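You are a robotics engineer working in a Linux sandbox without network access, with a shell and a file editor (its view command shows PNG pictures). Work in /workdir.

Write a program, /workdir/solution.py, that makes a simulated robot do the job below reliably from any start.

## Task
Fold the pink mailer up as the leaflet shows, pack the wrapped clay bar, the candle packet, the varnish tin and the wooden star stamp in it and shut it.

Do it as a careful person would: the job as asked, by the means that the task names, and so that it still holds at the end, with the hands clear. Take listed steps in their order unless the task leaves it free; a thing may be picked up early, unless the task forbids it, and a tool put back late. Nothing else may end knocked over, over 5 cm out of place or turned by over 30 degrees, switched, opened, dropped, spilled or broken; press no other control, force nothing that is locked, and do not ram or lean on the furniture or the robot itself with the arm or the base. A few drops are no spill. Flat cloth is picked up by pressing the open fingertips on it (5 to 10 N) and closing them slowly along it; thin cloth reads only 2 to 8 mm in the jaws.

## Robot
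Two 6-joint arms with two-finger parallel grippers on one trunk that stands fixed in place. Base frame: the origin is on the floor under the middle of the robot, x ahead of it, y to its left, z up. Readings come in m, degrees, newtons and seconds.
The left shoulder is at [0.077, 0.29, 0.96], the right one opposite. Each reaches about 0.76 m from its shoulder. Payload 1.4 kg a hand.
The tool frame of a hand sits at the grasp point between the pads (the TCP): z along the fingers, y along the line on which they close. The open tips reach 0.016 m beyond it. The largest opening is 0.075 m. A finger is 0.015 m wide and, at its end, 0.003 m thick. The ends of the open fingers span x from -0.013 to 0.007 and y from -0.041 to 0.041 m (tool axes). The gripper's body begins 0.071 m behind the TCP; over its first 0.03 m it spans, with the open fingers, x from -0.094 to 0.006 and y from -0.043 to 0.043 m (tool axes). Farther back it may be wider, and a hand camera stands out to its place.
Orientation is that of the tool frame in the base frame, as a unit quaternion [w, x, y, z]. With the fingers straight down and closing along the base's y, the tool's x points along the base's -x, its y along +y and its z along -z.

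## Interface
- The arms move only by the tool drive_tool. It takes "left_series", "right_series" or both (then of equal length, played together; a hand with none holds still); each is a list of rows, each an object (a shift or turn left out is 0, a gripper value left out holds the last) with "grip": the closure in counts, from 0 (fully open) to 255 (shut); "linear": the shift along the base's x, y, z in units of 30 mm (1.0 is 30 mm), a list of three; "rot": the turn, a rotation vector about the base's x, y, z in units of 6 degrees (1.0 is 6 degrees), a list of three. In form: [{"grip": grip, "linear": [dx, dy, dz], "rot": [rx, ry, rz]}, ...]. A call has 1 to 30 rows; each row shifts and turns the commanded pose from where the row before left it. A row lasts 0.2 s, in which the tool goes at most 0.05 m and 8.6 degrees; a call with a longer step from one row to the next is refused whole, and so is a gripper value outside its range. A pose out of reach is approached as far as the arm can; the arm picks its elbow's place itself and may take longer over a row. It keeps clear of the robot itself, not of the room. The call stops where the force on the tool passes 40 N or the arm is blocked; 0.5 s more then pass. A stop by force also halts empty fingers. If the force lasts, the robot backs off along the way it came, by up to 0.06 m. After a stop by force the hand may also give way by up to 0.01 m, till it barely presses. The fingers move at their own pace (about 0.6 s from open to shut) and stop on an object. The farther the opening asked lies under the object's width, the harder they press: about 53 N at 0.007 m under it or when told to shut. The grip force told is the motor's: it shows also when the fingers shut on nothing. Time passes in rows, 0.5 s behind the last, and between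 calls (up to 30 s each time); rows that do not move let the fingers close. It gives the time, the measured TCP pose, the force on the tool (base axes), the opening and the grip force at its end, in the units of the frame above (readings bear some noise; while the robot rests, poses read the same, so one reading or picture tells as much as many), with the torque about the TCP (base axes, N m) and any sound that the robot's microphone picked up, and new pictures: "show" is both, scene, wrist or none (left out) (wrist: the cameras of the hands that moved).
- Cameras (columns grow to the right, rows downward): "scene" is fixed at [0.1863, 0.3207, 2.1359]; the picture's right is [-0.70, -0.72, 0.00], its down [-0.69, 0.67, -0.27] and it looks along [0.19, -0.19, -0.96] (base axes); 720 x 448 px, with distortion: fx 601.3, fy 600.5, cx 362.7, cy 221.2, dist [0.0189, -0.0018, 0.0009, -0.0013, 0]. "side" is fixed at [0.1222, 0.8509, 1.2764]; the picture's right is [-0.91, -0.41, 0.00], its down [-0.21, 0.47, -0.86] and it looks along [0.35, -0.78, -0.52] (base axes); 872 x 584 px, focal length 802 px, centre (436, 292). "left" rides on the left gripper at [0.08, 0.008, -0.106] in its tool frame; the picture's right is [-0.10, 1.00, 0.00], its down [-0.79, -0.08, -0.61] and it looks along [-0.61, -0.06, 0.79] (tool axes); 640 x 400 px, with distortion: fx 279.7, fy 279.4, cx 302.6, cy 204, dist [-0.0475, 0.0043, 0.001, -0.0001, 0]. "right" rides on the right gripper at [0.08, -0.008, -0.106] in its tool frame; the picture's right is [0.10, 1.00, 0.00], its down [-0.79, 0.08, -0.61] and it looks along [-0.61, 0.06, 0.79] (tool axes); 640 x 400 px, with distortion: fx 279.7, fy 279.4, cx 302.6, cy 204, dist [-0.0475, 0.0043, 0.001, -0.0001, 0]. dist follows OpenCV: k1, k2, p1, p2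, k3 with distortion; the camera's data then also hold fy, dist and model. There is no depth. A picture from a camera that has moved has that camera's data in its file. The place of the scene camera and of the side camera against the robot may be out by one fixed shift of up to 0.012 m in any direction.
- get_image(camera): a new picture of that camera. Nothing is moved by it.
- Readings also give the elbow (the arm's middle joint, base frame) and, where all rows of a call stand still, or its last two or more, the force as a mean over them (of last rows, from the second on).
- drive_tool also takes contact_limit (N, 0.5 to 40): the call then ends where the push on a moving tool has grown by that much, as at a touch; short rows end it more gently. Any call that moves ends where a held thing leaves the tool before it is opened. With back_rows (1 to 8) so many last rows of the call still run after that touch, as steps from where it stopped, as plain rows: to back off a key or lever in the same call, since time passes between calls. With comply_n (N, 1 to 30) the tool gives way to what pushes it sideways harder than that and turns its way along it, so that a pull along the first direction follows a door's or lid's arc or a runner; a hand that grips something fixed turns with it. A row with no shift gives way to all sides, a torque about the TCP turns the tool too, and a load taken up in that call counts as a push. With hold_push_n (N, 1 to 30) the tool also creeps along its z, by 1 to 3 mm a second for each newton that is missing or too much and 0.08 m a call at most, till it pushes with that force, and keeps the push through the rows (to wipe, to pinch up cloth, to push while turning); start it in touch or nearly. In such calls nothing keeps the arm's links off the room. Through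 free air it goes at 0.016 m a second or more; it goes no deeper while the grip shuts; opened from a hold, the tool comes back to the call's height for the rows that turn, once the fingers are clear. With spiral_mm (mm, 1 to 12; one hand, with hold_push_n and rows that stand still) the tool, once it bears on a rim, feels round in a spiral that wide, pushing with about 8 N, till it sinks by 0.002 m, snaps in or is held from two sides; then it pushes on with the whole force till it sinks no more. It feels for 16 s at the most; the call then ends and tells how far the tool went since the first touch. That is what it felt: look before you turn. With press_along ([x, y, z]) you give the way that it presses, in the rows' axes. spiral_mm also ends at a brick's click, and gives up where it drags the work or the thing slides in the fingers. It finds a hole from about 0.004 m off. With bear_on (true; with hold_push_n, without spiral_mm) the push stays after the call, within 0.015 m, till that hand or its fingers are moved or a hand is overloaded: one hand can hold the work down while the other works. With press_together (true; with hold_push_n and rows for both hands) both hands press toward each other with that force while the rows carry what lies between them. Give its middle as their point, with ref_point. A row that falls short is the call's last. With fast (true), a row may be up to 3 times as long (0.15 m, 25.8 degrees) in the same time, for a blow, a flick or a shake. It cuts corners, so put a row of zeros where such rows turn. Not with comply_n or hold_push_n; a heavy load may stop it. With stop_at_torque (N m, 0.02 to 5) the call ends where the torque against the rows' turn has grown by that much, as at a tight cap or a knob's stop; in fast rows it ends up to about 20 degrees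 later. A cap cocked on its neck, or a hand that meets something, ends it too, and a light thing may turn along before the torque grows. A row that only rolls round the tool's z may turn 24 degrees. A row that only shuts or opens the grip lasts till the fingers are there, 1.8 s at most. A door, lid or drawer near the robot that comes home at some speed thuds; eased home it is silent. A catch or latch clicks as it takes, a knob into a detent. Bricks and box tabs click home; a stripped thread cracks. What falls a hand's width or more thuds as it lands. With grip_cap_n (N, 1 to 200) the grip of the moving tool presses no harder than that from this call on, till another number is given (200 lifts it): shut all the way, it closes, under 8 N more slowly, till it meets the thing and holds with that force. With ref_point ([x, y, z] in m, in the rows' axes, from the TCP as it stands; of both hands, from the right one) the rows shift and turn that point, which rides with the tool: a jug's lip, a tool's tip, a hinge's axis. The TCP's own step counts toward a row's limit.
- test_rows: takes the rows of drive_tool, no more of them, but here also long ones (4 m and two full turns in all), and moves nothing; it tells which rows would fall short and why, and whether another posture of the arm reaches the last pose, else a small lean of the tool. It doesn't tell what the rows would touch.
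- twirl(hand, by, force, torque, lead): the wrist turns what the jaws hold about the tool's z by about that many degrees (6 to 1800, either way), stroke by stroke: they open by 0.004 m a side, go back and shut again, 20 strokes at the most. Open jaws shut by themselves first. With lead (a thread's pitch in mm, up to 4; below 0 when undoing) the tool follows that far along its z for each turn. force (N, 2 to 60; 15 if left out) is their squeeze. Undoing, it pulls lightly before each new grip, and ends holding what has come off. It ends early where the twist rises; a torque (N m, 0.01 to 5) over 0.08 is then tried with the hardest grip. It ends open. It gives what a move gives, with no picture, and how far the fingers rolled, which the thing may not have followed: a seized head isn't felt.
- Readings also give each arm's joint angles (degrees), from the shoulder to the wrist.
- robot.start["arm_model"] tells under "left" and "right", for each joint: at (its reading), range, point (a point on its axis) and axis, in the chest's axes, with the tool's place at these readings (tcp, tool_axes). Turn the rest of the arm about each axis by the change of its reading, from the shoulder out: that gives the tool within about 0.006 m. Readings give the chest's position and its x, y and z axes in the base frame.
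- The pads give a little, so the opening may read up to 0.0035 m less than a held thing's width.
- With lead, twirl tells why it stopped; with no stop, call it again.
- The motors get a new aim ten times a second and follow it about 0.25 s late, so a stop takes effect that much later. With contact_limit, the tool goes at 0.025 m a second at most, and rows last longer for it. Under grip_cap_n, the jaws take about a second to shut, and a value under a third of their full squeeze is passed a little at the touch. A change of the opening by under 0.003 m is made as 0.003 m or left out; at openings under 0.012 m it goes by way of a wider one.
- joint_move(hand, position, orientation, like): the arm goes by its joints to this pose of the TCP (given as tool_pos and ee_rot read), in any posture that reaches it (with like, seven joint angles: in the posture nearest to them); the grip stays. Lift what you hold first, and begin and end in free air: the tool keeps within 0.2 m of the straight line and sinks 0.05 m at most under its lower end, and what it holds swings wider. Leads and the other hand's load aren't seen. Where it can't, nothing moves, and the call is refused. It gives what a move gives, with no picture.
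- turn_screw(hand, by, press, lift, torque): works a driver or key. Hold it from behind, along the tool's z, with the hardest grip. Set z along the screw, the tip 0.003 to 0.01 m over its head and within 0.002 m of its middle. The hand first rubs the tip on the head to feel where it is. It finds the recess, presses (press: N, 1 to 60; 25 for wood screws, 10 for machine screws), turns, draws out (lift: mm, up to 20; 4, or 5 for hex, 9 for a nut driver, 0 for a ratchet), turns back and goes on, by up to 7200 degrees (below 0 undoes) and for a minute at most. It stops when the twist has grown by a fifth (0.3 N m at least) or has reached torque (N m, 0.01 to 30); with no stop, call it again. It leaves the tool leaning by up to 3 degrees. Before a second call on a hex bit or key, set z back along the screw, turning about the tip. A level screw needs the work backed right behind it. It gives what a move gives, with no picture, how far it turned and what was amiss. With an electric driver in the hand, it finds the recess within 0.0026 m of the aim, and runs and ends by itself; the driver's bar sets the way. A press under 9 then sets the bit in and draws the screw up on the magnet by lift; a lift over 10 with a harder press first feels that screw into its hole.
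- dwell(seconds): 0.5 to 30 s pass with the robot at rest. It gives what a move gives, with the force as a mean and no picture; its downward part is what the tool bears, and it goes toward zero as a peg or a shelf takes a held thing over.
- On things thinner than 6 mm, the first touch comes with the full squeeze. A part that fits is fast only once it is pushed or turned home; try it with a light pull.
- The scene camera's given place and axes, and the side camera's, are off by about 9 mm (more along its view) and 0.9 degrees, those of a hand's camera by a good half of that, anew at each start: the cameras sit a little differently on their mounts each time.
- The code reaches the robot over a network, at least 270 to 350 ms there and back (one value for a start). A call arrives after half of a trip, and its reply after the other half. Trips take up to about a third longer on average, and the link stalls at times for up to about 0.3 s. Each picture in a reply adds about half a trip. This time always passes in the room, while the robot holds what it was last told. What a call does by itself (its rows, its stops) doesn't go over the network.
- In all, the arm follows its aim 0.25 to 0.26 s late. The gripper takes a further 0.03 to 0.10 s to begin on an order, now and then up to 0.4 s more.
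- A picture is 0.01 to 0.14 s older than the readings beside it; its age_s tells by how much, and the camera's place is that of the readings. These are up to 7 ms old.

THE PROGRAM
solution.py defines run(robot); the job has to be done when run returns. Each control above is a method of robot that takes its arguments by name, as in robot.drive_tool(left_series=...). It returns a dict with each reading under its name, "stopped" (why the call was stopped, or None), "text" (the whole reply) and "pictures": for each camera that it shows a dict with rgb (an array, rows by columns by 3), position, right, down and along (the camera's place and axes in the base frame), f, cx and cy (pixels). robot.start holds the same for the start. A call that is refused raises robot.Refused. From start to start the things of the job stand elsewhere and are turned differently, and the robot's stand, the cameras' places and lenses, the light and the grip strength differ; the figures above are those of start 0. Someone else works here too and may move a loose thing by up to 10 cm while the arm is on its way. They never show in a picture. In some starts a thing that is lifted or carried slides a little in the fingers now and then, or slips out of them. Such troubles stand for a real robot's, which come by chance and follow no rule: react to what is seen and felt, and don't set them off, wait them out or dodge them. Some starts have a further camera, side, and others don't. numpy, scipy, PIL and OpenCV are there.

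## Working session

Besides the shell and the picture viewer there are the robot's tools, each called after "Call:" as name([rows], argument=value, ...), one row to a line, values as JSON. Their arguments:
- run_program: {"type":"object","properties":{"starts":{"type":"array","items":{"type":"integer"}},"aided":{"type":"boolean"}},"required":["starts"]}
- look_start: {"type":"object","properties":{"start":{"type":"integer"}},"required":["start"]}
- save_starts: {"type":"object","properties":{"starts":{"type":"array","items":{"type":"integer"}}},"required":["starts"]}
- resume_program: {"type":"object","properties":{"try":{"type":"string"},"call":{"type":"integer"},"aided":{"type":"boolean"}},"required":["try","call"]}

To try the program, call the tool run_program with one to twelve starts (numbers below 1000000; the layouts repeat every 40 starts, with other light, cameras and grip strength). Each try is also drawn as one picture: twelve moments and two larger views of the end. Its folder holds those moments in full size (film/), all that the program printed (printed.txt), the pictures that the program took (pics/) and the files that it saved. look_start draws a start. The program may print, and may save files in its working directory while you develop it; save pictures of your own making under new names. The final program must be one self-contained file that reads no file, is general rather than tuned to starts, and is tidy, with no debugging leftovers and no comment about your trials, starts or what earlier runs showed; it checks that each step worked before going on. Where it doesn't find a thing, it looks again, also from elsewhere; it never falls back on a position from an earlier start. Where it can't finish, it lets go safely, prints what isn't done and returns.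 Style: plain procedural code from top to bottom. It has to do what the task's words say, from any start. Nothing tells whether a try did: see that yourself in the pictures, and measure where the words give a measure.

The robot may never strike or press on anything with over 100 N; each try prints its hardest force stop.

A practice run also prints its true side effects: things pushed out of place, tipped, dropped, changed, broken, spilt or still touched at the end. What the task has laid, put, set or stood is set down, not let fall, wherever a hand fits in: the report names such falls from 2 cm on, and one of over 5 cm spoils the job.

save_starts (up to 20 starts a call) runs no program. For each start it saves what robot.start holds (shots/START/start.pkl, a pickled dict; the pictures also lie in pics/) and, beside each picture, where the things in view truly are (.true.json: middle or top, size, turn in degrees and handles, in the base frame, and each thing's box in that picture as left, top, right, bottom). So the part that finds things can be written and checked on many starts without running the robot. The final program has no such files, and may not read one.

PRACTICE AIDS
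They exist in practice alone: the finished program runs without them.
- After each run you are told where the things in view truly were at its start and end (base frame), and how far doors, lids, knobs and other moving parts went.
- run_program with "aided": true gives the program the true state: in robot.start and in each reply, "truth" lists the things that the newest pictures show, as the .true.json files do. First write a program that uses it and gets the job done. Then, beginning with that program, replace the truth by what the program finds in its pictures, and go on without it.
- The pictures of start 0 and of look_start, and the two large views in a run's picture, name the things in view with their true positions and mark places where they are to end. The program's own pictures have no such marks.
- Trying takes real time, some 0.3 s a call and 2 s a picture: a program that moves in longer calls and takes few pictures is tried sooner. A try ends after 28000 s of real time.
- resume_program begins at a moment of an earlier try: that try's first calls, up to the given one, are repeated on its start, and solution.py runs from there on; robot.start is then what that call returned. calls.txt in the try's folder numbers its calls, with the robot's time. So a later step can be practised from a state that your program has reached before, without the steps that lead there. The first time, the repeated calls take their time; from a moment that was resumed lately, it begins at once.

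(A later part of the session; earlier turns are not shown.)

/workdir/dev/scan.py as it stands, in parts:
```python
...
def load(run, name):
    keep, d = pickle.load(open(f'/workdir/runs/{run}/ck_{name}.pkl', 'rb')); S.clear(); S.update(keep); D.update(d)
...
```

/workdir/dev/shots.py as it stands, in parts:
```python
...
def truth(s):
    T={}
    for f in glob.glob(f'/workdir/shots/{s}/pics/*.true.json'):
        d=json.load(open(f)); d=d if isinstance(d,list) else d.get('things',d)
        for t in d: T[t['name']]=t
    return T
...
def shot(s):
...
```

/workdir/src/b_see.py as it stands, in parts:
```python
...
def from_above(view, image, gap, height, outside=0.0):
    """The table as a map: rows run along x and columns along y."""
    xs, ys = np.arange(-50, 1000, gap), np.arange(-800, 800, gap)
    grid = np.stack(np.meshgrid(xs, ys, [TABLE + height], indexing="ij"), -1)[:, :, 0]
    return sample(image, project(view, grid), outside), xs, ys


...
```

```bash
cd /workdir; cat src/e_lid.py dev/hooks.py dev/e1.py dev/e2.py dev/e3.py dev/e_pack.py dev/dry.py dev/scan.py dev/shots.py dev/build.py dev/o.sh tmp/s2.py
```

```text
# ---------------------------------------------------------------- the lid

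UPRIGHT = 8.0       # the lid's lean while its wings are folded


def on_lid(lid, x, way, ahead=0.0):
    """A point so far along the lid from its hinge, and so far ahead of its inner face."""
    radial, onward = ray(along(0, 1, 0), 90 + lid)
    return at(x, 57.5, 60.5) + way * radial + ahead * onward


def by_tuck(lid, tuck, torque=0.0, own=0.0, press=0.0, width=0.0, x=-40.0, **manner):
    """A waypoint for the jaws on the tuck flap; torque and own are what the lid's crease and its own take."""
    back = along(0, 1, 0)
    radial, onward = ray(back, 90 + lid)
    rod, force = 20 * ray(back, 90 + lid + tuck)[0], (torque - own) / 109.5 * onward - press * radial
    return to(on_lid(lid, x, 109.5) + rod, leaning(back, -lid - tuck, 55, along(1, 0, 0)), width,
              np.r_[force, np.cross(force, rod) + own * np.cross(back, UP)], **manner)


def bend_tuck(hand):
    """Pinch the tuck flap on the lid that leans back, bend it well past square and raise the lid with it."""
    axes = by_tuck(-39, 52)["axes"]
    drive(hand, to(on_lid(-39, -190, 150), axes, OPEN, free=True), step=45)
    drive(hand, [to(on_lid(-39, -110, 135)), to(on_lid(-39, -40, 130))], step=15)
    drive(hand, by_tuck(-41, 54, -100, 150), rest=3)
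    rep('pinch', hand, other(hand), pic='side', save=f'k{D["n"]}')
    drive(hand, [by_tuck(-40, 90, -110, 210, 6), by_tuck(-42, 123, -140, 290, 6)], step=12, swing=5, rest=1)
    rep('tuck', hand, other(hand), pic='side', save=f'k{D["n"]}')
    drive(hand, [by_tuck(-18, 82, 50, 50, 5), by_tuck(UPRIGHT, 68, 170, 0, 5)], step=12, swing=5, rest=1)
    rep('lid', hand, other(hand), pic='side', save=f'k{D["n"]}')


def leave_tuck(hand):
    drive(hand, by_tuck(UPRIGHT, 68), rest=1)
    drive(hand, to(width=30), rest=2)
    drive(hand, [by_tuck(UPRIGHT, 68, width=30, x=-110), to(on_lid(UPRIGHT, -190, 130), by_tuck(UPRIGHT, 20)["axes"])])


def by_wing(beyond, ahead, width=70.0, push=(0, 0), **manner):
    """A waypoint for the leading finger's pad, so far beyond the wing's crease and so far ahead of the lid."""
    out, back = along(-1, 0, 0), along(0, 1, 0)
    return to(on_lid(UPRIGHT, -82 - beyond, 53, ahead - width / 2), leaning(back, -UPRIGHT, 64, -out), width,
              push[0] * out + push[1] * ray(back, 90 + UPRIGHT)[1], **manner)


def fold_wing(hand):
    """Push the left wing round with one finger and squeeze it against the lid, which the hand then holds."""
    drive(hand, by_wing(100, -20, 20, free=True), step=45)
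    drive(hand, by_wing(33, -20, 20))
    for way in ([by_wing(33, 0, 30, (0, 1)), by_wing(32, 20, 50, (-1, 1.5))], [by_wing(22, 32, push=(-2, 1))], [by_wing(2, 35, push=(-3, 0))],
                [by_wing(-11, 32, 60, (-3, -1))], [by_wing(-19, 26, 34, (-2, 0))]):
        drive(hand, way, step=6, rest=1)
    rep('wing', hand, other(hand), pic='side', save=f'w{D["n"]}')
    drive(hand, by_wing(-19, 3, 0), rest=3)
    rep('crimp', hand, other(hand), pic='side', save=f'w{D["n"]}')
    drive(hand, to(push=np.r_[-6 * UP, 150 * np.cross(along(0, 1, 0), UP)]))


def leave_wing(hand):
    drive(hand, to())
    drive(hand, [by_wing(-19, 20, 36), by_wing(-6, 36, 56), by_wing(25, 36, 56), by_wing(100, 30, 56)], step=12)


def prop(hand):
    """Stand one fingertip on the table behind the box, with the other against its back wall."""
    axes, part = leaning(along(0, 1, 0), 21, 45, along(1, 0, 0)), np.array([6.0, 0.0, 0.0])
    part[1] = np.sign(axes[:, 1] @ along(0, 1, 0)) * 35
    foot = at(0, 124, 0)
    drive(hand, touch(foot + along(-130, 10, 70), axes, part=part, width=66, free=True), step=45)
    drive(hand, [touch(foot + along(0, 20, 10), axes, part=part, width=66), touch(foot + 6 * UP, axes, part=part, width=66, step=5),
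                 touch(foot, axes, -UP, part, 66, step=2.5), touch(foot, axes, -15 * UP, part, 66)], rest=1)
    rep('prop', hand, pic='side', save=f'k{D["n"]}')


def over_corner(lid, tuck, lean, spare=0.0, load=(0, 0), **manner):
    """A waypoint with one fingertip on the tuck flap and the other on the lid, or so far off it."""
    back = along(0, 1, 0)
    (radial, onward), (flap, inward) = ray(back, 90 + lid), ray(back, 90 + lid + tuck)
    corner = on_lid(lid, 0, 109.5)
    axes = leaning(back, lean, 36, along(1, 0, 0))
    across = axes[:, 1] * np.sign(axes[:, 1] @ back)
    front = corner + 31 * flap - 2 * inward
    width = min(OPEN, (front - corner + 2 * onward) @ onward / -(across @ onward) + spare)
    return touch(front + across * width / 2, axes, load[0] * onward + load[1] * inward, width=width, **manner)


def shut_lid(hand):
    start = over_corner(2, 70, -8, 12)
    drive(hand, to(start["tip"] + 40 * UP, start["axes"], start["width"], free=True), step=45)
    more = np.zeros(3)
    for stage in ((2, 70, -8, 12), (20, 80, -4, 12, (0, 1.5)), (34, 90, -2, 8, (0, 3)), (42, 102, -8, 2, (0.5, 4)), (48, 112, -14, 0, (1.5, 5)), (55, 114, -18, 0, (2.5, 5.5)),
                  (62, 114, -20, 0, (3, 5.5)), (68, 112, -20, 0, (3, 5.5)), (74, 108, -20, 0, (3, 5))):
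        way = over_corner(*stage)
        way["push"][:3] += more
        drive(hand, way, step=6, swing=4, rest=2)
        more += 0.5 * force_short(hand) * (stage[0] > 30)
        rep(f'close {stage[:2]} {more}', hand, pic='side', save=f'k{D["n"]}')
    checkpoint('entered')
    axes = leaning(along(0, 1, 0), 0, 36, along(1, 0, 0))
    for lid, force in ((76, 4), (84, 5), (90, 6), (93, 9)):
        drive(hand, touch(on_lid(lid, 0, 85, -2), leaning(along(0, 1, 0), -20, 36, along(1, 0, 0)), -force * UP, CORNER + [0, 30 * np.sign(axes[:, 1] @ along(0, 1, 0)), 0], 60), step=5, rest=2)
        rep(f'press {lid}', hand, pic='side', save=f'k{D["n"]}')
    drive(hand, to(tip_meant(hand)[0] + 60 * UP), step=8)
    rep('free', hand, pic='side scene', save=f'k{D["n"]}')


# ======================= DEV
import sys, os, pickle, time
np.set_printoptions(precision=1, suppress=True, linewidth=220)
SHORT={'left wall top':'LT','left inner wall':'LI','left outer wall':'LO','left front ear':'LFE','left back ear':'LBE','front wall':'F','back wall':'B','left lid wing':'LW','right front ear':'RFE','lid':'LID','tuck flap':'TK','right lid wing':'RW','right back ear':'RBE','right outer wall':'RO','right wall top':'RT','right inner wall':'RI'}
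D = dict(n=0, T={}, seen=[], quiet=True)
_call = call
def call(name, **arguments):
    reply = _call(name, **arguments)
    D['n'] += 1
    if reply.get('pictures') and reply.get('truth'):
        D['seen'] = [t['name'] for t in reply['truth']]
        for t in reply['truth']: D['T'][t['name']] = t
    ex = [l for l in reply['text'].split('\n') if l and not l.startswith(('left_','right_','clock','chest','left joints','right joints'))]
    ex = [l for l in ex if not l.startswith('stops so far')]
    if name != 'get_image' and ex: print('   !', D['n'], name, ' '.join(ex)[:260])
    return reply
def dev_start(robot):
    sys.stdout = open('out.txt', 'w', buffering=1)
    for t in robot.start.get('truth') or []: D['T'][t['name']] = t
def checkpoint(name):
    keep = {k: ({a: b for a, b in v.items() if a not in ('views',)} if k in HANDS else v) for k, v in S.items() if k not in ('robot', 'reply', 'views')}
    pickle.dump((keep, D), open(f'ck_{name}.pkl', 'wb'))
    print(f'== checkpoint {name} call {D["n"]} clock {S["reply"]["clock"]:.0f}')
def restore(robot, run, name):
    sys.stdout = open('out.txt', 'w', buffering=1)
    keep, d = pickle.load(open(f'/workdir/runs/{run}/ck_{name}.pkl', 'rb'))
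    S.clear(); S.update(keep); D.update(d); S.update(robot=robot, reply=robot.start)
    for h in HANDS: S[h]['push'] = np.r_[S[h]['push'], np.zeros(6)][:6]
    for k, v in dict(folds={}, items={}, fixtures=np.zeros((1, 3))).items(): S.setdefault(k, v)
    if 'clock' not in robot.start: call('dwell', seconds=0.5)
def tbox():
    m = D['T']['pink mailer']; return np.array([m['centre'][0]*1000, m['centre'][1]*1000, m['yaw']])
def angles():
    if 'pink mailer' not in D['T']: return ''
    m = D['T']['pink mailer']
    return f"M{tbox()} z{m['centre'][2]*1000-740:.0f} t{m['tilt']} " + ' '.join(f"{SHORT[n[12:]]}={D['T'][n]['now']:.0f}" for n in D['seen'] if n[12:] in SHORT and abs(D['T'][n]['now']) > 0.5)
def local(p, box=None):
    box = S['box'] if box is None else box
    return (np.asarray(p) - [box[0], box[1], TABLE]) @ about_z(box[2])
def felt(h):
    arm = S[h]; q = read_joints(h); place, axes, points, lines = chain(arm, q)
    J = np.cross(lines, place + axes @ TIP - points) / 1000
    tau = np.radians(arm['aim'] - q - arm['bias']) * STIFFNESS
    w = 1 / (np.radians(arm['dead']) * STIFFNESS)
    return np.linalg.lstsq(J * w[:, None], tau * w, rcond=None)[0]
def rep(tag, *hands, pic=None, save=None):
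    if pic:
        for c in pic.split():
            p = call('get_image', camera=c)['pictures'][c]
            if save: cv2.imwrite(f'{save}_{c}.png', p['rgb'][:, :, ::-1])
    o = f"[{D['n']}] {tag}"
    for h in hands:
        t, a = tip_now(h); m, b = tip_meant(h); Q = about_z(S['box'][2])
        o += f" |{h[0]} {local(t)} e{(t-m)@Q} F{(felt(h)@Q).round().astype(int)} R{(np.array(S['reply'][h+'_ft_force'])@Q).round().astype(int)} w{S['reply'][h+'_width']*1000:.0f}"
    print(o, '|', angles() if pic else '')
def B(x, y, z): return placed(S['box'], [x, y, z])
def V(x, y, z): return about_z(S['box'][2]) @ np.array([x, y, z], float)
def A(heading, pitch=0, roll=0): return attitude(S['box'][2] + heading, pitch, roll)
def fin(p, axes, side, width, push=(0,0,0), free=False, x=6.0):
    """waypoint that puts a corner of one finger (side=+-1: tool y) at p (mailer frame)"""
    return to(B(*p) - axes @ [x, side * (width / 2 + 1.5), 0], axes, width, V(*push), free)
def fin_now(h, side, x=6.0):
    t, a = tip_now(h); return local(t + a @ [x, side * (S['reply'][h + '_width'] * 500 + 1.5), 0])
def arc(c, r, a):
    return c + r * np.cos(np.radians(a)), 1.5 + r * np.sin(np.radians(a))
def tsync(cam='scene'):
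    """dev only: follow the true mailer pose"""
    if 'gauge' not in D: D['gauge'] = (S['box'].copy(), tbox()); return
    call('get_image', camera=cam)
    b0, t0 = D['gauge']; t = tbox(); da = b0[2] - t0[2]
    S['box'] = np.r_[b0[:2] + about_z(da)[:2, :2] @ (t[:2] - t0[:2]), t[2] + da]
_send = send
def send(aims, show=None, **options):
    ok = _send(aims, show, **options)
    if not ok and not D.get('tolerant'): raise RuntimeError('move fell short')
    return ok
def snap(cam, name):
    if cam in S['reply']['pictures']: cv2.imwrite(name + '.png', S['reply']['pictures'][cam]['rgb'][:, :, ::-1])

def tfolds():
    """dev only: true folds"""
    m={'front wall':'front','back wall':'back','lid':'lid','tuck flap':'tuck'}
    for s in HANDS: m.update({f'{s} front ear':f'{s} front ear',f'{s} back ear':f'{s} back ear',f'{s} outer wall':f'{s} wall',f'{s} wall top':f'{s} top',f'{s} inner wall':f'{s} inner',f'{s} lid wing':f'{s} wing'})
    return {v: D['T']['pink mailer '+k]['now'] for k,v in m.items() if 'pink mailer '+k in D['T']}
def run(robot):
    dev_start(robot)
    set_up_arms(robot)
    for h in HANDS: anchor(h)
    stand_aside(*HANDS)
    scene = look('scene')
    box, share = search_blank(scene)
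    box = fit_blank([scene], box)
    print('scene', box, share, tbox())
    S['box'] = survey(box)
    print('hand', S['box'], tbox(), [S[h]['dead'].round(2).tolist() for h in HANDS], [S[h]['bias'].round(2).tolist() for h in HANDS])
    pickle.dump({h: [{k: (v.astype(np.uint8) if k=='rgb' else v) for k, v in w.items() if k not in ('pink','grey')} for w in S[h]['views']] for h in HANDS}, open('views.pkl','wb'))
    checkpoint('cal')
def run(robot):
    restore(robot,'009_start13','cal'); tsync(); S['edge']=352+S['box'][0]-tbox()[0]
    goal=np.array([S['edge']+130,-80,0.])
    for k in range(4):
        slide_blank(goal); o=S['box']
        tsync('scene'); print('meant',o,'true',S['box'])
        if abs(wrap(S['box'][2]))<5: break
    checkpoint('B')
    rep('',pic='scene side',save='B')
def run(robot):
    restore(robot,'071_start13','prop'); tsync(); S['folds']=tfolds(); print(S['folds'])
    work_with('right'); shut_lid('right')
    call('dwell',seconds=5); rep('end',pic='side')
def true_item(name):
    b0, t0 = D['gauge']; t = D['T'][name]; da = b0[2]-t0[2]
    c = np.array(t['centre'][:2])*1000
    return np.r_[b0[:2] + about_z(da)[:2,:2] @ (c - t0[:2]), TABLE], t['yaw']+da
def run(robot):
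    restore(robot,'064_start13','walls')
    for name,hand,w,sym,spot in (('wrapped clay bar','left',40,180,(-47,4)),('candle packet','left',30,180,(2,4)),('varnish tin','right',39,1,(50,25)),('wooden star stamp','right',34,90,(50,-20))):
        call('get_image',camera='scene')
        c,yaw = true_item(name)
        b = bearing(c - S[hand]['point'][0])
        hd = b + ((yaw-b+sym/2)%sym - sym/2)
        pitch = 26 if distance(hand,c)>480 else 20
        ax = attitude(hd,pitch)
        print(name,c,yaw,hd,b)
        drive(hand, [to(placed(S['box'],[-SIDE[hand]*230,-30,110]), attitude(0,20), free=True), to(c+110*UP, ax, w+22, free=True)], step=45, swing=8)
        drive(hand, [to(c+40*UP), to(c+8*UP,step=8)], rest=2)
        drive(hand, to(width=0), rest=9, grip_cap_n=20)
        rep(f'grip {S["reply"][hand + "_grasp_force"]}',hand)
        drive(hand, to(c+45*UP),rest=1)
        rep('up',hand)
        p = placed(S['box'],[*spot,3]); ax = attitude(S['box'][2]+90,pitch)
        drive(hand, [to(placed(S['box'],[-SIDE[hand]*230,-5,50]), ax), to(placed(S['box'],[-SIDE[hand]*150,-5,88])), to(p+85*UP), to(p+25*UP,step=15), to(p+8*UP, push=-2*UP, step=4)], rest=2)
        rep('down',hand)
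        drive(hand, to(width=w+8), rest=3, grip_cap_n=200)
        drive(hand, to(p+110*UP), step=15)
        if name[0] in 'cw' and name[1]!='r': stand_aside(hand)
    tsync()
    for n in ('wrapped clay bar','candle packet','varnish tin','wooden star stamp'):
        t=D['T'][n]; print(n, local(np.array(t['centre'])*1000, tbox()), wrap(t['yaw']-tbox()[2]))
    rep('',pic='side scene',save='E'); checkpoint('packed')
"""dry run of solution.py (with hooks + experiment): perfect robot, reports joint room and ball gaps"""
import sys, pickle, os, numpy as np, traceback
os.makedirs('/workdir/tmp/dry', exist_ok=True); os.chdir('/workdir/tmp/dry')
G = {'__name__': 'x'}; exec(compile(open('/workdir/solution.py').read(), 'solution.py', 'exec'), G)
S, D = G['S'], G['D']; HANDS = G['HANDS']; worst = {}
def note(k, v, tag):
    if v < worst.get(k, (1e9,))[0]: worst[k] = (round(float(v), 1), tag)
def restore(robot, run, name):
    keep, d = pickle.load(open(f'/workdir/runs/{run}/ck_{name}.pkl', 'rb')); S.clear(); S.update(keep); D.update(d)
    for h in HANDS: S[h]['push'] = np.r_[S[h]['push'], np.zeros(6)][:6]
    for k, v in dict(folds={}, items={}, fixtures=np.zeros((1, 3))).items(): S.setdefault(k, v)
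    S['reply'] = {'clock': 0, 'pictures': {}, 'left_grasp_force': 0, 'right_grasp_force': 0, 'left_width': 0.003, 'right_width': 0.003, 'text': '', 'stopped': None}
def where():
    return '>'.join(f'{f.name}:{f.lineno}' for f in traceback.extract_stack() if f.filename == 'solution.py' and f.name not in ('move', 'drive', 'send'))[-70:]
def send(aims, show=None, **options):
    tag = where(); qs = {h: S[h].get('dry', S[h]['aim']) for h in HANDS}; ws = {h: S[h]['width'] for h in HANDS}
    for poses in zip(*aims.values()):
        for h, (p, a, w) in zip(aims, poses):
            qs[h] = G['solve'](S[h], p, a, qs[h])[0]; ws[h] = w; S[h]['dry'] = qs[h]; S[h]['sent'] = (p, a)
            room = np.minimum(qs[h] - S[h]['limits'][:, 0], S[h]['limits'][:, 1] - qs[h]); note(f'room {h} J{room.argmin()+1}', room.min(), tag) if room.min() < 8 else 0
        b = {h: G['balls'](S[h], qs[h], ws[h]) for h in HANDS}
        g = (lambda a, b: np.linalg.norm(a[:, None, :3] - b[None, :, :3], axis=2) - a[:, None, 3] - b[None, :, 3])(*b.values()); i = np.unravel_index(g.argmin(), g.shape)
        if g.min() < 25: note(f'arms {tag[-30:]}', g.min(), str(tuple(map(int, i)))+str([G['local'](b[h][k,:3]).round() for h,k in zip(HANDS,i)]))
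        for h in aims:
            low = b[h][6:][b[h][6:, 2] - b[h][6:, 3] < 925]
            if len(low) and (low[:, 0] - low[:, 3]).min() < 185: note(f'body {h}', (low[:, 0] - low[:, 3]).min() - 170, tag)
    D['rows'] = D.get('rows', 0) + len(next(iter(aims.values())))
    for h in aims:
        t = G['balls'](S[h], S[h]['q'], S[h]['width'])[:-22]
        if (t[:, 2] - t[:, 3]).min() < 750: note(f'table {h}', (t[:, 2] - t[:, 3]).min() - 740, tag)
    return True
_plan = G['plan_leg']
def plan_leg(arm, start, goal, count):
    try: return _plan(arm, start, goal, count)
    except G['Setback']:
        tip = goal['tip'] if goal['tip'] is not None else G['true_pose'](arm, start[0])[0]
        ax = goal['axes'] if goal['axes'] is not None else G['true_pose'](arm, start[0])[1]
        print('unreachable', G['local'](tip), G['joints_for'](arm, tip, ax), 'from', start[0]); raise
G['plan_leg'] = plan_leg
import time
_route = G['find_route']
def find_route(hand, goal, width):
    t = time.time(); r = _route(hand, goal, width)
    if r[1] > 3 or time.time() - t > 1.5: print('  route', where(), len(r[0]), round(r[1]), round(time.time() - t, 1), 's')
    return r
G['find_route'] = find_route
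nothing = lambda *a, **k: None
G.update(restore=restore, send=send, rep=nothing, tsync=nothing, checkpoint=nothing, learn_friction=nothing, anchor=nothing, angles=lambda: '', call=lambda *a, **k: S['reply'],
         read_joints=lambda h: S[h]['q'].copy(), felt=lambda h: np.zeros(3), DRY=True, print=nothing)
try: G['run'](None)
except Exception as e: print('FAIL', repr(e), [f'{f.name}:{f.lineno}' for f in traceback.extract_tb(e.__traceback__)][1:])
print('rows', D.get('rows'))
for k, v in worst.items(): print(' ', k, v)
"""exec with: from dev.scan import *  -> library in globals, S restored from a checkpoint"""
import pickle, numpy as np
exec(compile(open('/workdir/solution.py').read(), 'solution.py', 'exec'), globals())
def load(run, name):
    keep, d = pickle.load(open(f'/workdir/runs/{run}/ck_{name}.pkl', 'rb')); S.clear(); S.update(keep); D.update(d)
def room(hand, w):
    q, r = joints_for(S[hand], w['tip'], w['axes']); return int(r)
import sys,json,glob; sys.path.insert(0,'/workdir')
from dev.scan import *
def truth(s):
    T={}
    for f in glob.glob(f'/workdir/shots/{s}/pics/*.true.json'):
        d=json.load(open(f)); d=d if isinstance(d,list) else d.get('things',d)
        for t in d: T[t['name']]=t
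    return T
def pose(t): return np.array([t['centre'][0]*1000,t['centre'][1]*1000,t['yaw']])
def shot(s):
    st=pickle.load(open(f'/workdir/shots/{s}/start.pkl','rb')); T=truth(s)
    class R: start=st
    set_up_arms(R)
    v=view_of('scene',st['pictures']['scene']); box=pose(T['pink mailer'])
    r=fit_camera(v,box,(24,16,10,6,3,3),np.array([1,1,1,12,12,12.]))
    if r: v['pose']=r[0]
    return v,T,r is not None
import sys,glob
src=''.join(open(f).read() for f in sorted(glob.glob('/workdir/src/*.py')))
open('/workdir/dev/sol.py','w').write(src)
if len(sys.argv)>1:
    src+=open('/workdir/dev/hooks.py').read()+open(sys.argv[1]).read()
open('/workdir/solution.py','w').write(src)
#!/bin/sh
cat /workdir/runs/$1*/out.txt | sed -E 's/ R\[[^]]*\]//g; s/ +/ /g; s/ (RT|RI|RO|RFE|RBE|LFE|LBE|LT|LI|LO|F|B)=[0-9]+//g'
from dev.shots import *
ims=[]
for s in range(40):
    v,T,ok=shot(s)
    if not ok: print(s,'nofit')
    m,xs,ys=from_above(v,v['rgb'],5.0,0)
    m=np.ascontiguousarray(m[::-1,::-1].astype(np.uint8)[:,:,::-1])
    for x in (200,400,600,800): cv2.line(m,(0,int((xs[-1]-x)/5)),(8,int((xs[-1]-x)/5)),(0,255,255),1)
    cv2.putText(m,str(s),(5,15),0,0.6,(0,255,255),2); ims.append(m[:190])
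for k in range(2): cv2.imwrite(f'tmp/top{k}.png',np.vstack([np.hstack(ims[20*k+5*i:20*k+5*i+5]) for i in range(4)]))
```

```bash
cd /workdir; export OMP_NUM_THREADS=1 OPENBLAS_NUM_THREADS=1; sed -i '1i import sys; sys.path.insert(0,"/workdir")' tmp/s2.py; time python3 tmp/s2.py
```

```text
real	0m5.403s
user	0m2.776s
sys	0m0.488s
```

View /workdir/tmp/top0.png

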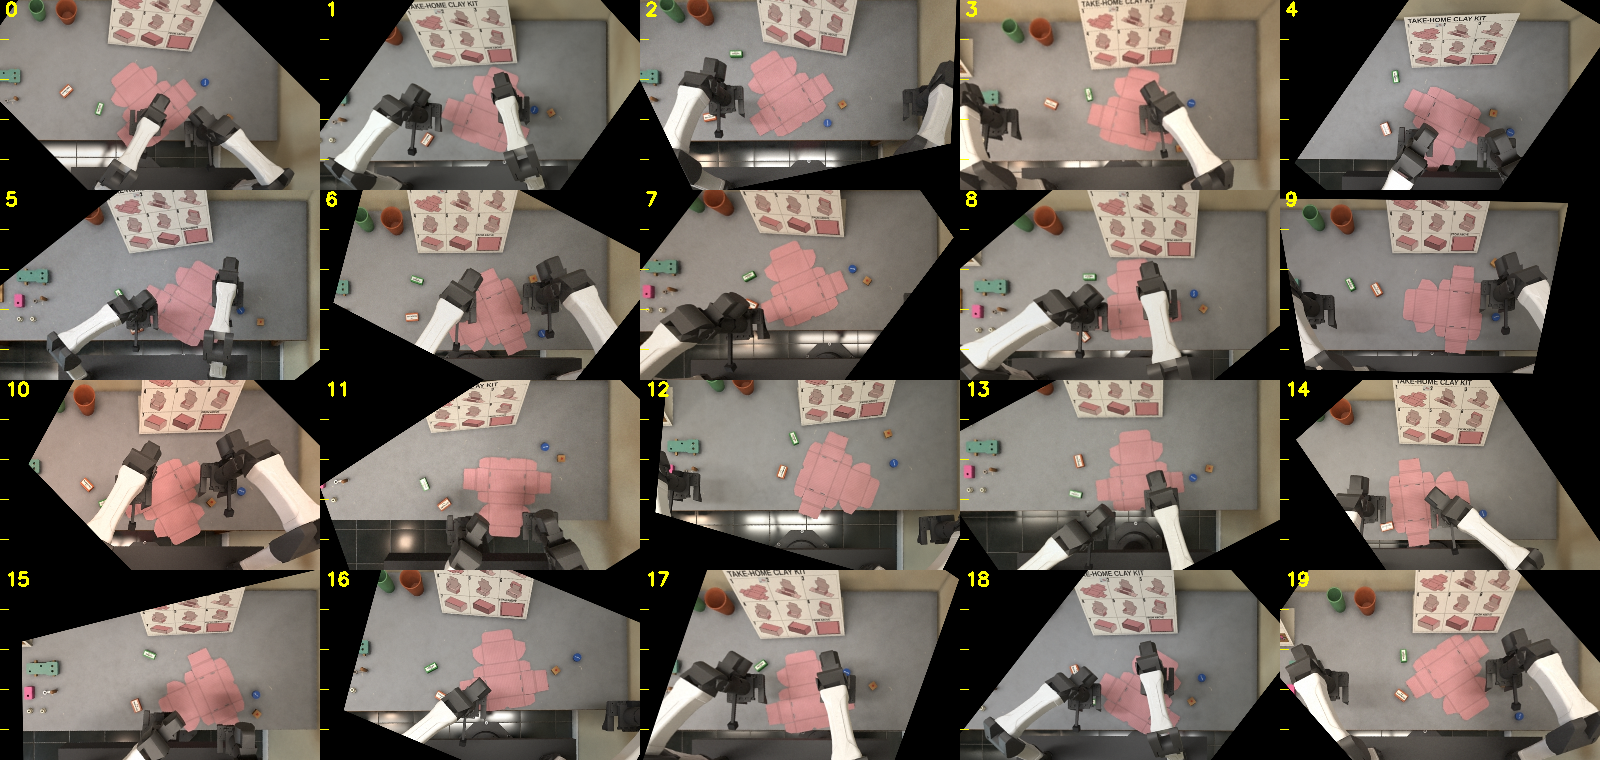

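View /workdir/tmp/top1.png

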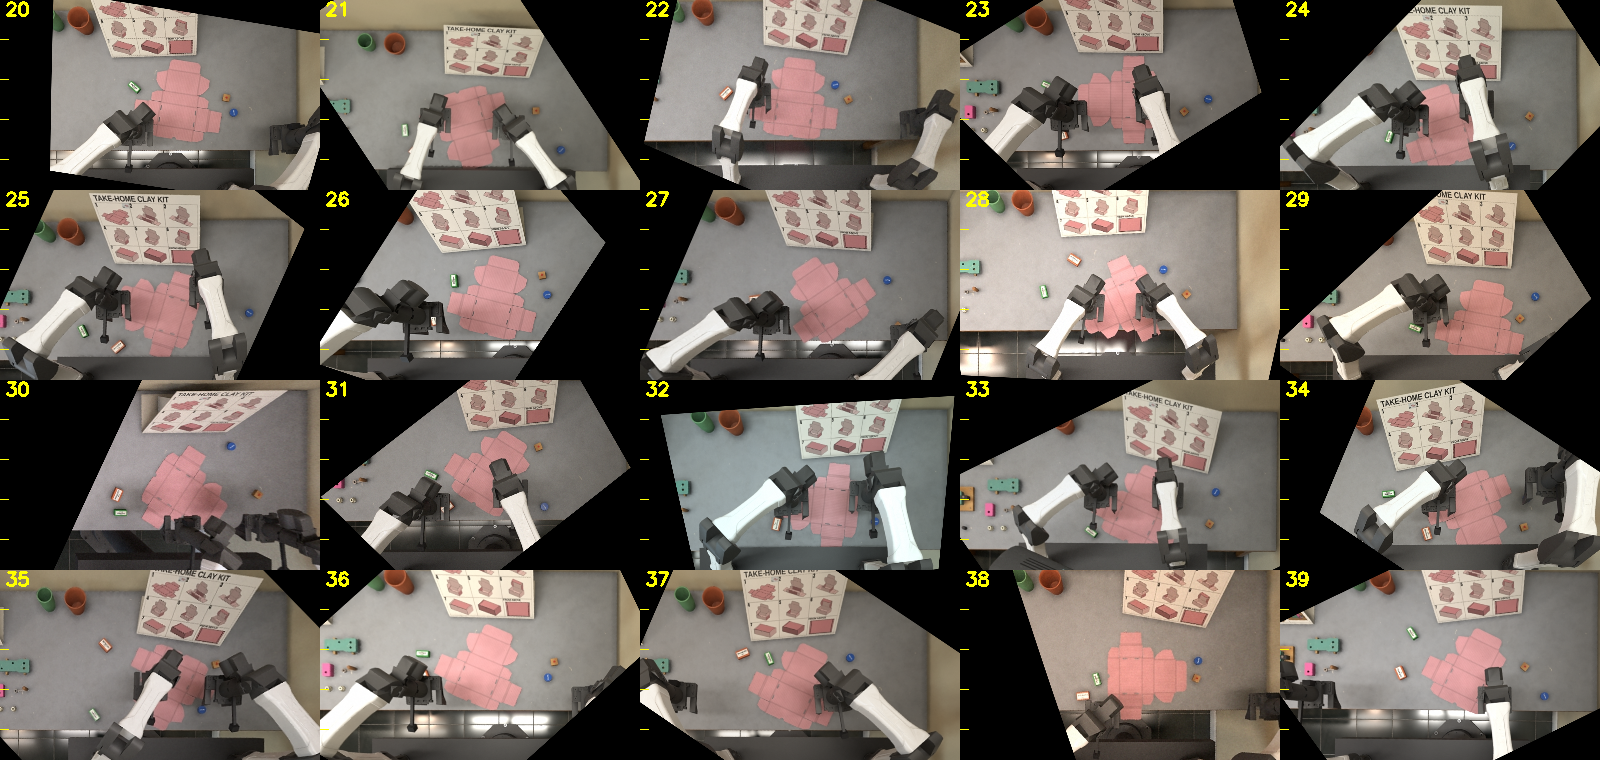

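```bash
cd /workdir; export OMP_NUM_THREADS=1 OPENBLAS_NUM_THREADS=1; cat > tmp/s3.py <<'E'
import sys; sys.path.insert(0,'/workdir')
from dev.shots import *
T=truth(33); print([k for k in T if 'mailer ' not in k]); 
for k in T:
    if 'mailer ' not in k: print(T[k])
E
python3 tmp/s3.py; ls runs/071_start13 runs/071_start13/pics | head -40; ls runs | tail -5; du -sh runs; df -h . | tail -1
```

```text
['pink mailer', 'wrapped clay bar', 'candle packet', 'varnish tin', 'wooden star stamp']
{'name': 'pink mailer', 'centre': [0.293, -0.08, 0.741], 'size': [0.186, 0.113, 0.003], 'yaw': -114.0, 'tilt': 0, 'foot_top_z': [0.74, 0.743], 'box': [152, 33, 319, 164]}
{'name': 'wrapped clay bar', 'centre': [0.501, 0.096, 0.749], 'size': [0.062, 0.04, 0.018], 'yaw': 178.0, 'tilt': 0, 'foot_top_z': [0.74, 0.758], 'box': [359, 201, 382, 236]}
{'name': 'candle packet', 'centre': [0.234, 0.137, 0.749], 'size': [0.06, 0.03, 0.018], 'yaw': 53.0, 'tilt': 0, 'foot_top_z': [0.74, 0.758], 'box': [383, -3, 448, 59]}
{'name': 'varnish tin', 'centre': [0.434, -0.481, 0.749], 'size': [0.039, 0.039, 0.019], 'yaw': -30.0, 'tilt': 0, 'foot_top_z': [0.74, 0.759], 'box': [12, 218, 39, 243]}
{'name': 'wooden star stamp', 'centre': [0.277, -0.452, 0.749], 'size': [0.034, 0.034, 0.018], 'yaw': 58.0, 'tilt': 0, 'foot_top_z': [0.74, 0.758], 'box': [-43, 126, -18, 159]}
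runs/071_start13:
calls.txt
ck_entered.pkl
ck_prop.pkl
ck_wings.pkl
film
film.png
k372_side.png
k374_side.png
k376_side.png
k415_side.png
k418_side.png
k420_side.png
k422_side.png
k424_side.png
k426_side.png
k428_side.png
k430_side.png
k432_side.png
k434_side.png
k436_side.png
k438_side.png
k440_side.png
k442_side.png
k446_scene.png
k446_side.png
out.txt
pics
printed.txt
solution.py
w387_side.png
w389_side.png
w401_side.png
w403_side.png

runs/071_start13/pics:
420_scene.json
420_scene.png
424_scene.json
424_scene.png
069_start13
070_start13
071_start13
072_start13
073_start13
1.6G	runs
/dev/vda        252G  3.2G   78G   4% /
```

View /workdir/shots/33/pics/000_side.png

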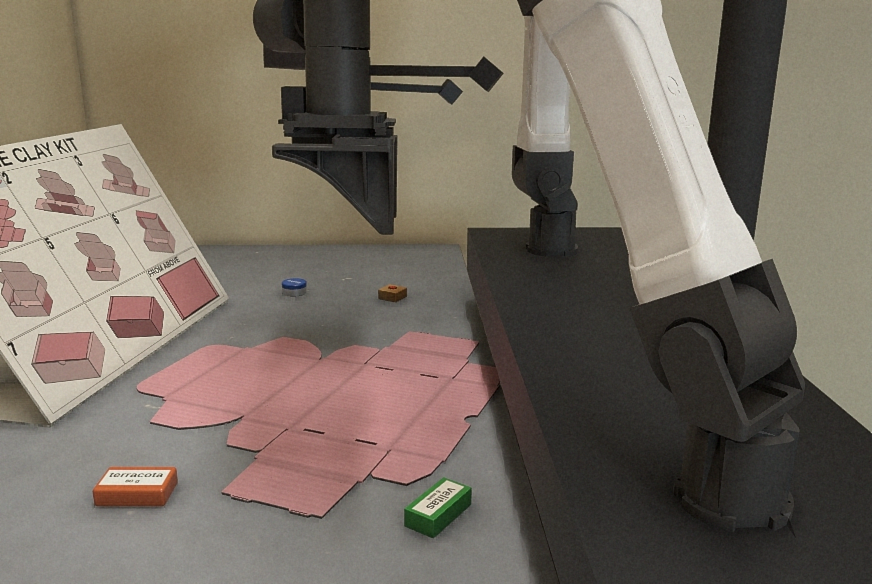

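```bash
cd /workdir; export OMP_NUM_THREADS=1 OPENBLAS_NUM_THREADS=1; cat > tmp/s2.py <<'E'
import sys; sys.path.insert(0,'/workdir')
from dev.shots import *
ims=[]
for s in (33,34,35,24,25,21):
    v,T,ok=shot(s)
    m,xs,ys=from_above(v,v['rgb'],2.5,0)
    m=np.ascontiguousarray(m[::-1,::-1].astype(np.uint8)[:,:,::-1])
    for x in range(100,900,100): cv2.line(m,(0,int((xs[-1]-x)/2.5)),(640,int((xs[-1]-x)/2.5)),(0,255,255) if x%200==0 else (0,150,150),1); cv2.putText(m,str(x),(0,int((xs[-1]-x)/2.5)),0,0.4,(0,255,255),1)
    for y in range(-600,700,300): cv2.line(m,(int((ys[-1]-y)/2.5),0),(int((ys[-1]-y)/2.5),420),(255,255,0),1)
    cv2.putText(m,str(s),(35,65),0,0.6,(0,255,255),2); ims.append(m[40:380,40:600])
cv2.imwrite(f'tmp/top0.png',np.vstack([np.hstack(ims[3*i:3*i+3]) for i in range(2)]))
E
python3 tmp/s2.py
```

```text
(no output)
```

View /workdir/tmp/top0.png

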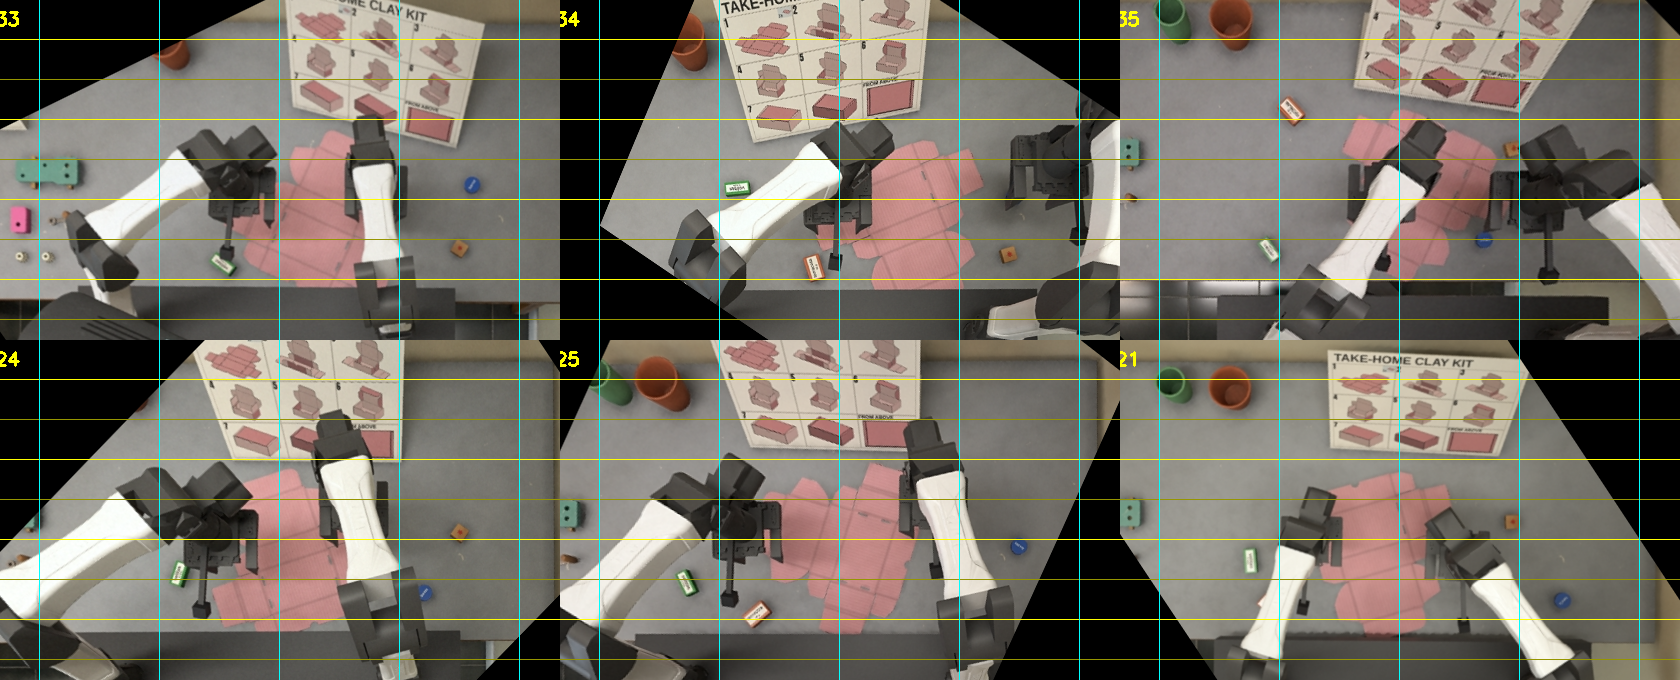

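```bash
cd /workdir; ls runs/054_start13/*.png runs/064_start13/*.png runs/066_start13/*.png runs/073_start13/*.png runs/045_start13/*.png| xargs -n1 basename | tr '\n' ' '; echo; ls runs/054_start13/pics | tr '\n' ' '; cat runs/054_start13/pics/$(ls runs/054_start13/pics | head -1) | head -c 1500
```

```text
E_scene.png E_side.png e-1_120_scene.png e-1_120_side.png e-1_160_scene.png e-1_160_side.png e-1_40_scene.png e-1_40_side.png e-1_80_scene.png e-1_80_side.png e1_120_scene.png e1_120_side.png e1_160_scene.png e1_160_side.png e1_40_scene.png e1_40_side.png e1_80_scene.png e1_80_side.png film.png E_scene.png E_side.png clamp_scene.png clamp_side.png e-1_158_scene.png e-1_158_side.png e1_158_scene.png e1_158_side.png film.png n1_scene.png n1_side.png r217_scene.png r217_side.png r220_scene.png r220_side.png r223_scene.png r223_side.png r226_scene.png r226_side.png r229_scene.png r229_side.png r232_scene.png r232_side.png r235_scene.png r235_side.png r238_scene.png r238_side.png t0_side.png t1_side.png t2_side.png E_scene.png E_side.png a_scene.png a_side.png film.png seat_scene.png seat_side.png E_scene.png E_side.png film.png film.png k419_side.png k421_side.png k423_side.png k425_side.png k427_side.png k429_side.png k431_side.png k433_side.png k435_side.png k437_side.png k439_side.png k441_side.png k443_side.png k445_scene.png k445_side.png 
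160_scene.json 160_scene.png 169_side.json 169_side.png 170_scene.json 170_scene.png 173_scene.json 173_scene.png 177_side.json 177_side.png 178_scene.json 178_scene.png 181_scene.json 181_scene.png 182_scene.json 182_scene.png 185_side.json 185_side.png 188_side.json 188_side.png 190_side.json 190_side.png 193_scene.json 193_scene.png 206_side.json 206_side.png 207_scene.json 207_scene.png 210_scene.json 210_scene.png 214_side.json 214_side.png 215_scene.json 215_scene.png 218_scene.json 218_scene.png 219_scene.json 219_scene.png 222_side.json 222_side.png 223_scene.json 223_scene.png 225_scene.json 225_scene.png 228_side.json 228_side.png 231_side.json 231_side.png 233_side.json 233_side.png 235_scene.json 235_scene.png 239_scene.json 239_scene.png 241_scene.json 241_scene.png 243_scene.json 243_scene.png 244_side.json 244_side.png 248_scene.json 248_scene.png 252_side.json 252_side.png 253_scene.json 253_scene.png 255_side.json 255_side.png 256_scene.json 256_scene.png 258_side.json 258_side.png 259_scene.json 259_scene.png 261_side.json 261_side.png 262_scene.json 262_scene.png 264_side.json 264_side.png 265_scene.json 265_scene.png 267_side.json 267_side.png 268_scene.json 268_scene.png 270_side.json 270_side.png 271_scene.json 271_scene.png 273_side.json 273_side.png 274_scene.json 274_scene.png 277_side.json 277_side.png 278_scene.json 278_scene.png {"position": [0.3669, -0.1875, 1.7884], "right": [0.4573, -0.8893, 0.0], "down": [-0.875, -0.45, -0.1788], "along": [0.159, 0.0818, -0.9839], "f": 424.5, "cx": 362.7, "cy": 221.2, "fy": 424.0, "dist": [0.0189, -0.0018, 0.0009, -0.0013, 0], "model": "radial", "age_s": 0.12}
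```

```bash
cd /workdir; python3 - <<'E'
import cv2, numpy as np
fs=['runs/045_start13/E_scene.png','runs/054_start13/e-1_158_scene.png','runs/054_start13/pics/193_scene.png','runs/054_start13/clamp_scene.png','runs/064_start13/E_scene.png','runs/066_start13/E_scene.png','runs/071_start13/k446_scene.png','runs/073_start13/k445_scene.png']
ims=[cv2.resize(cv2.imread(f)[110:290,200:400],None,fx=2.2,fy=2.2,interpolation=cv2.INTER_CUBIC) for f in fs]
cv2.imwrite('tmp/m.png',np.vstack([np.hstack(ims[:4]),np.hstack(ims[4:])]))
E
```

```text
(no output)
```

View /workdir/tmp/m.png

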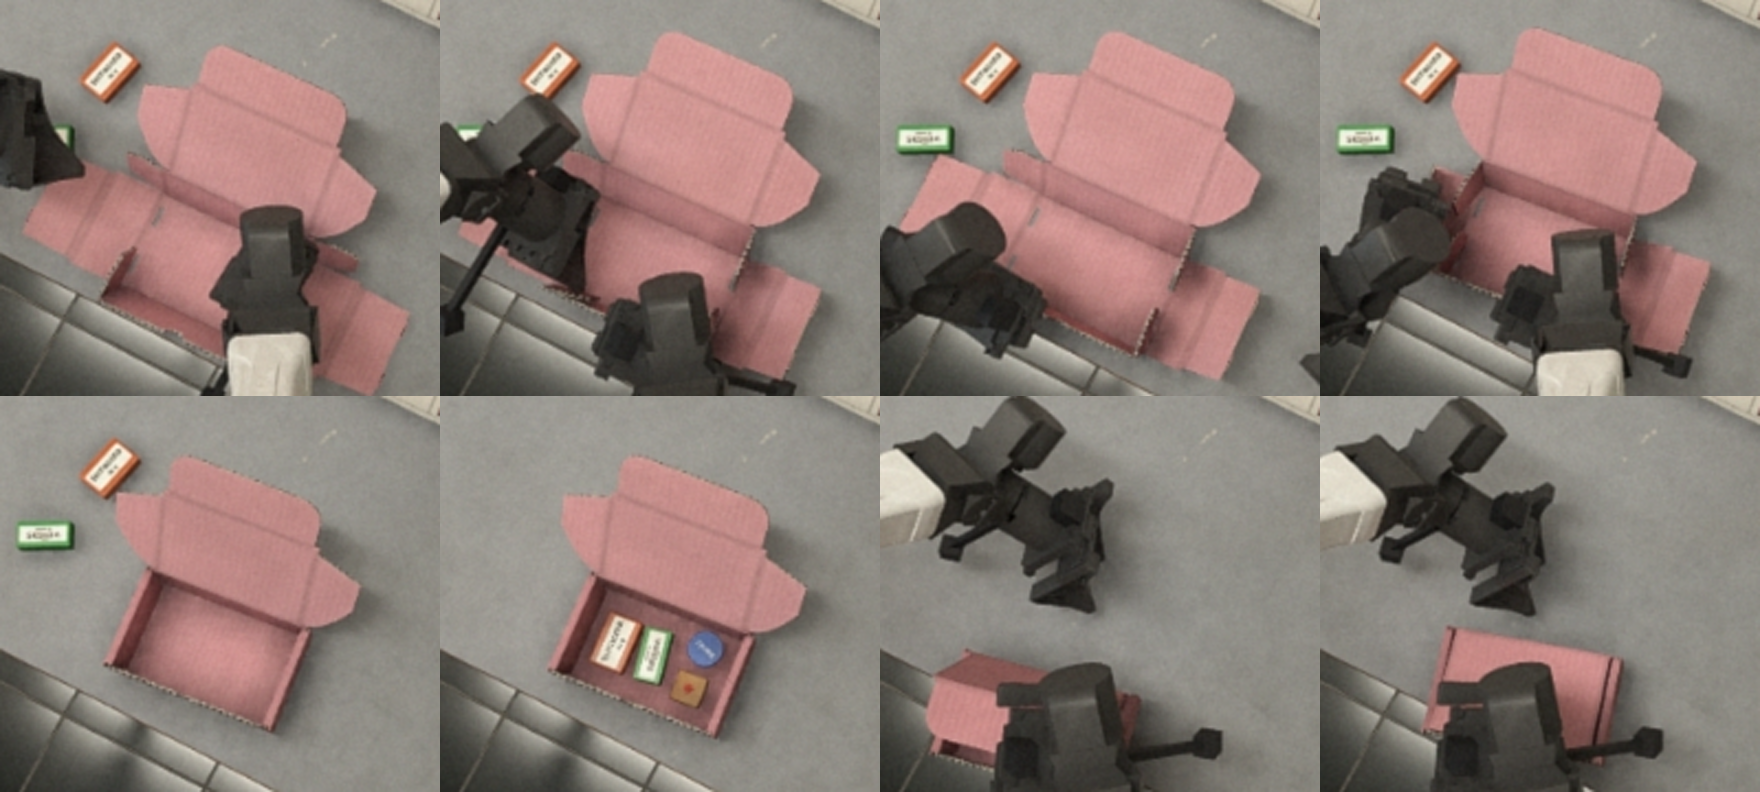

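```bash
cd /workdir; cat > tmp/s3.py <<'E'
import json,glob,cv2,numpy as np
names=['wrapped clay bar','candle packet','varnish tin','wooden star stamp']
rows=[]
for n in names:
  for cams in (('scene',),('left','right')):
    ims=[]
    for s in (30,38,32,28,10,31,3,21,12,19,1,2,4,5,6,7,8,9,11,13,14,15,16,17,18,20,22,23,24,25):
        for c in cams:
            d=json.load(open(f'shots/{s}/pics/000_{c}.true.json')); d=d if isinstance(d,list) else d.get('things',d)
            for t in d:
                if t['name']==n:
                    im=cv2.imread(f'shots/{s}/pics/000_{c}.png'); l,tp,r,b=t['box']; cx,cy=(l+r)//2,(tp+b)//2; h=int(max(r-l,b-tp)*0.8)
                    if cx-h<0 or cy-h<0 or cx+h>im.shape[1] or cy+h>im.shape[0]: continue
                    ims.append(cv2.resize(im[cy-h:cy+h,cx-h:cx+h],(110,110),interpolation=cv2.INTER_CUBIC))
    ims=(ims+[np.zeros((110,110,3),np.uint8)]*14)[:14]; rows.append(np.hstack(ims))
cv2.imwrite('tmp/m.png',np.vstack(rows))
E
python3 tmp/s3.py
```

```text
Traceback (most recent call last):
  File "/workdir/tmp/s3.py", line 12, in <module>
    im=cv2.imread(f'shots/{s}/pics/000_{c}.png'); l,tp,r,b=t['box']; cx,cy=(l+r)//2,(tp+b)//2; h=int(max(r-l,b-tp)*0.8)
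                                                           ~^^^^^^^
KeyError: 'box'
```

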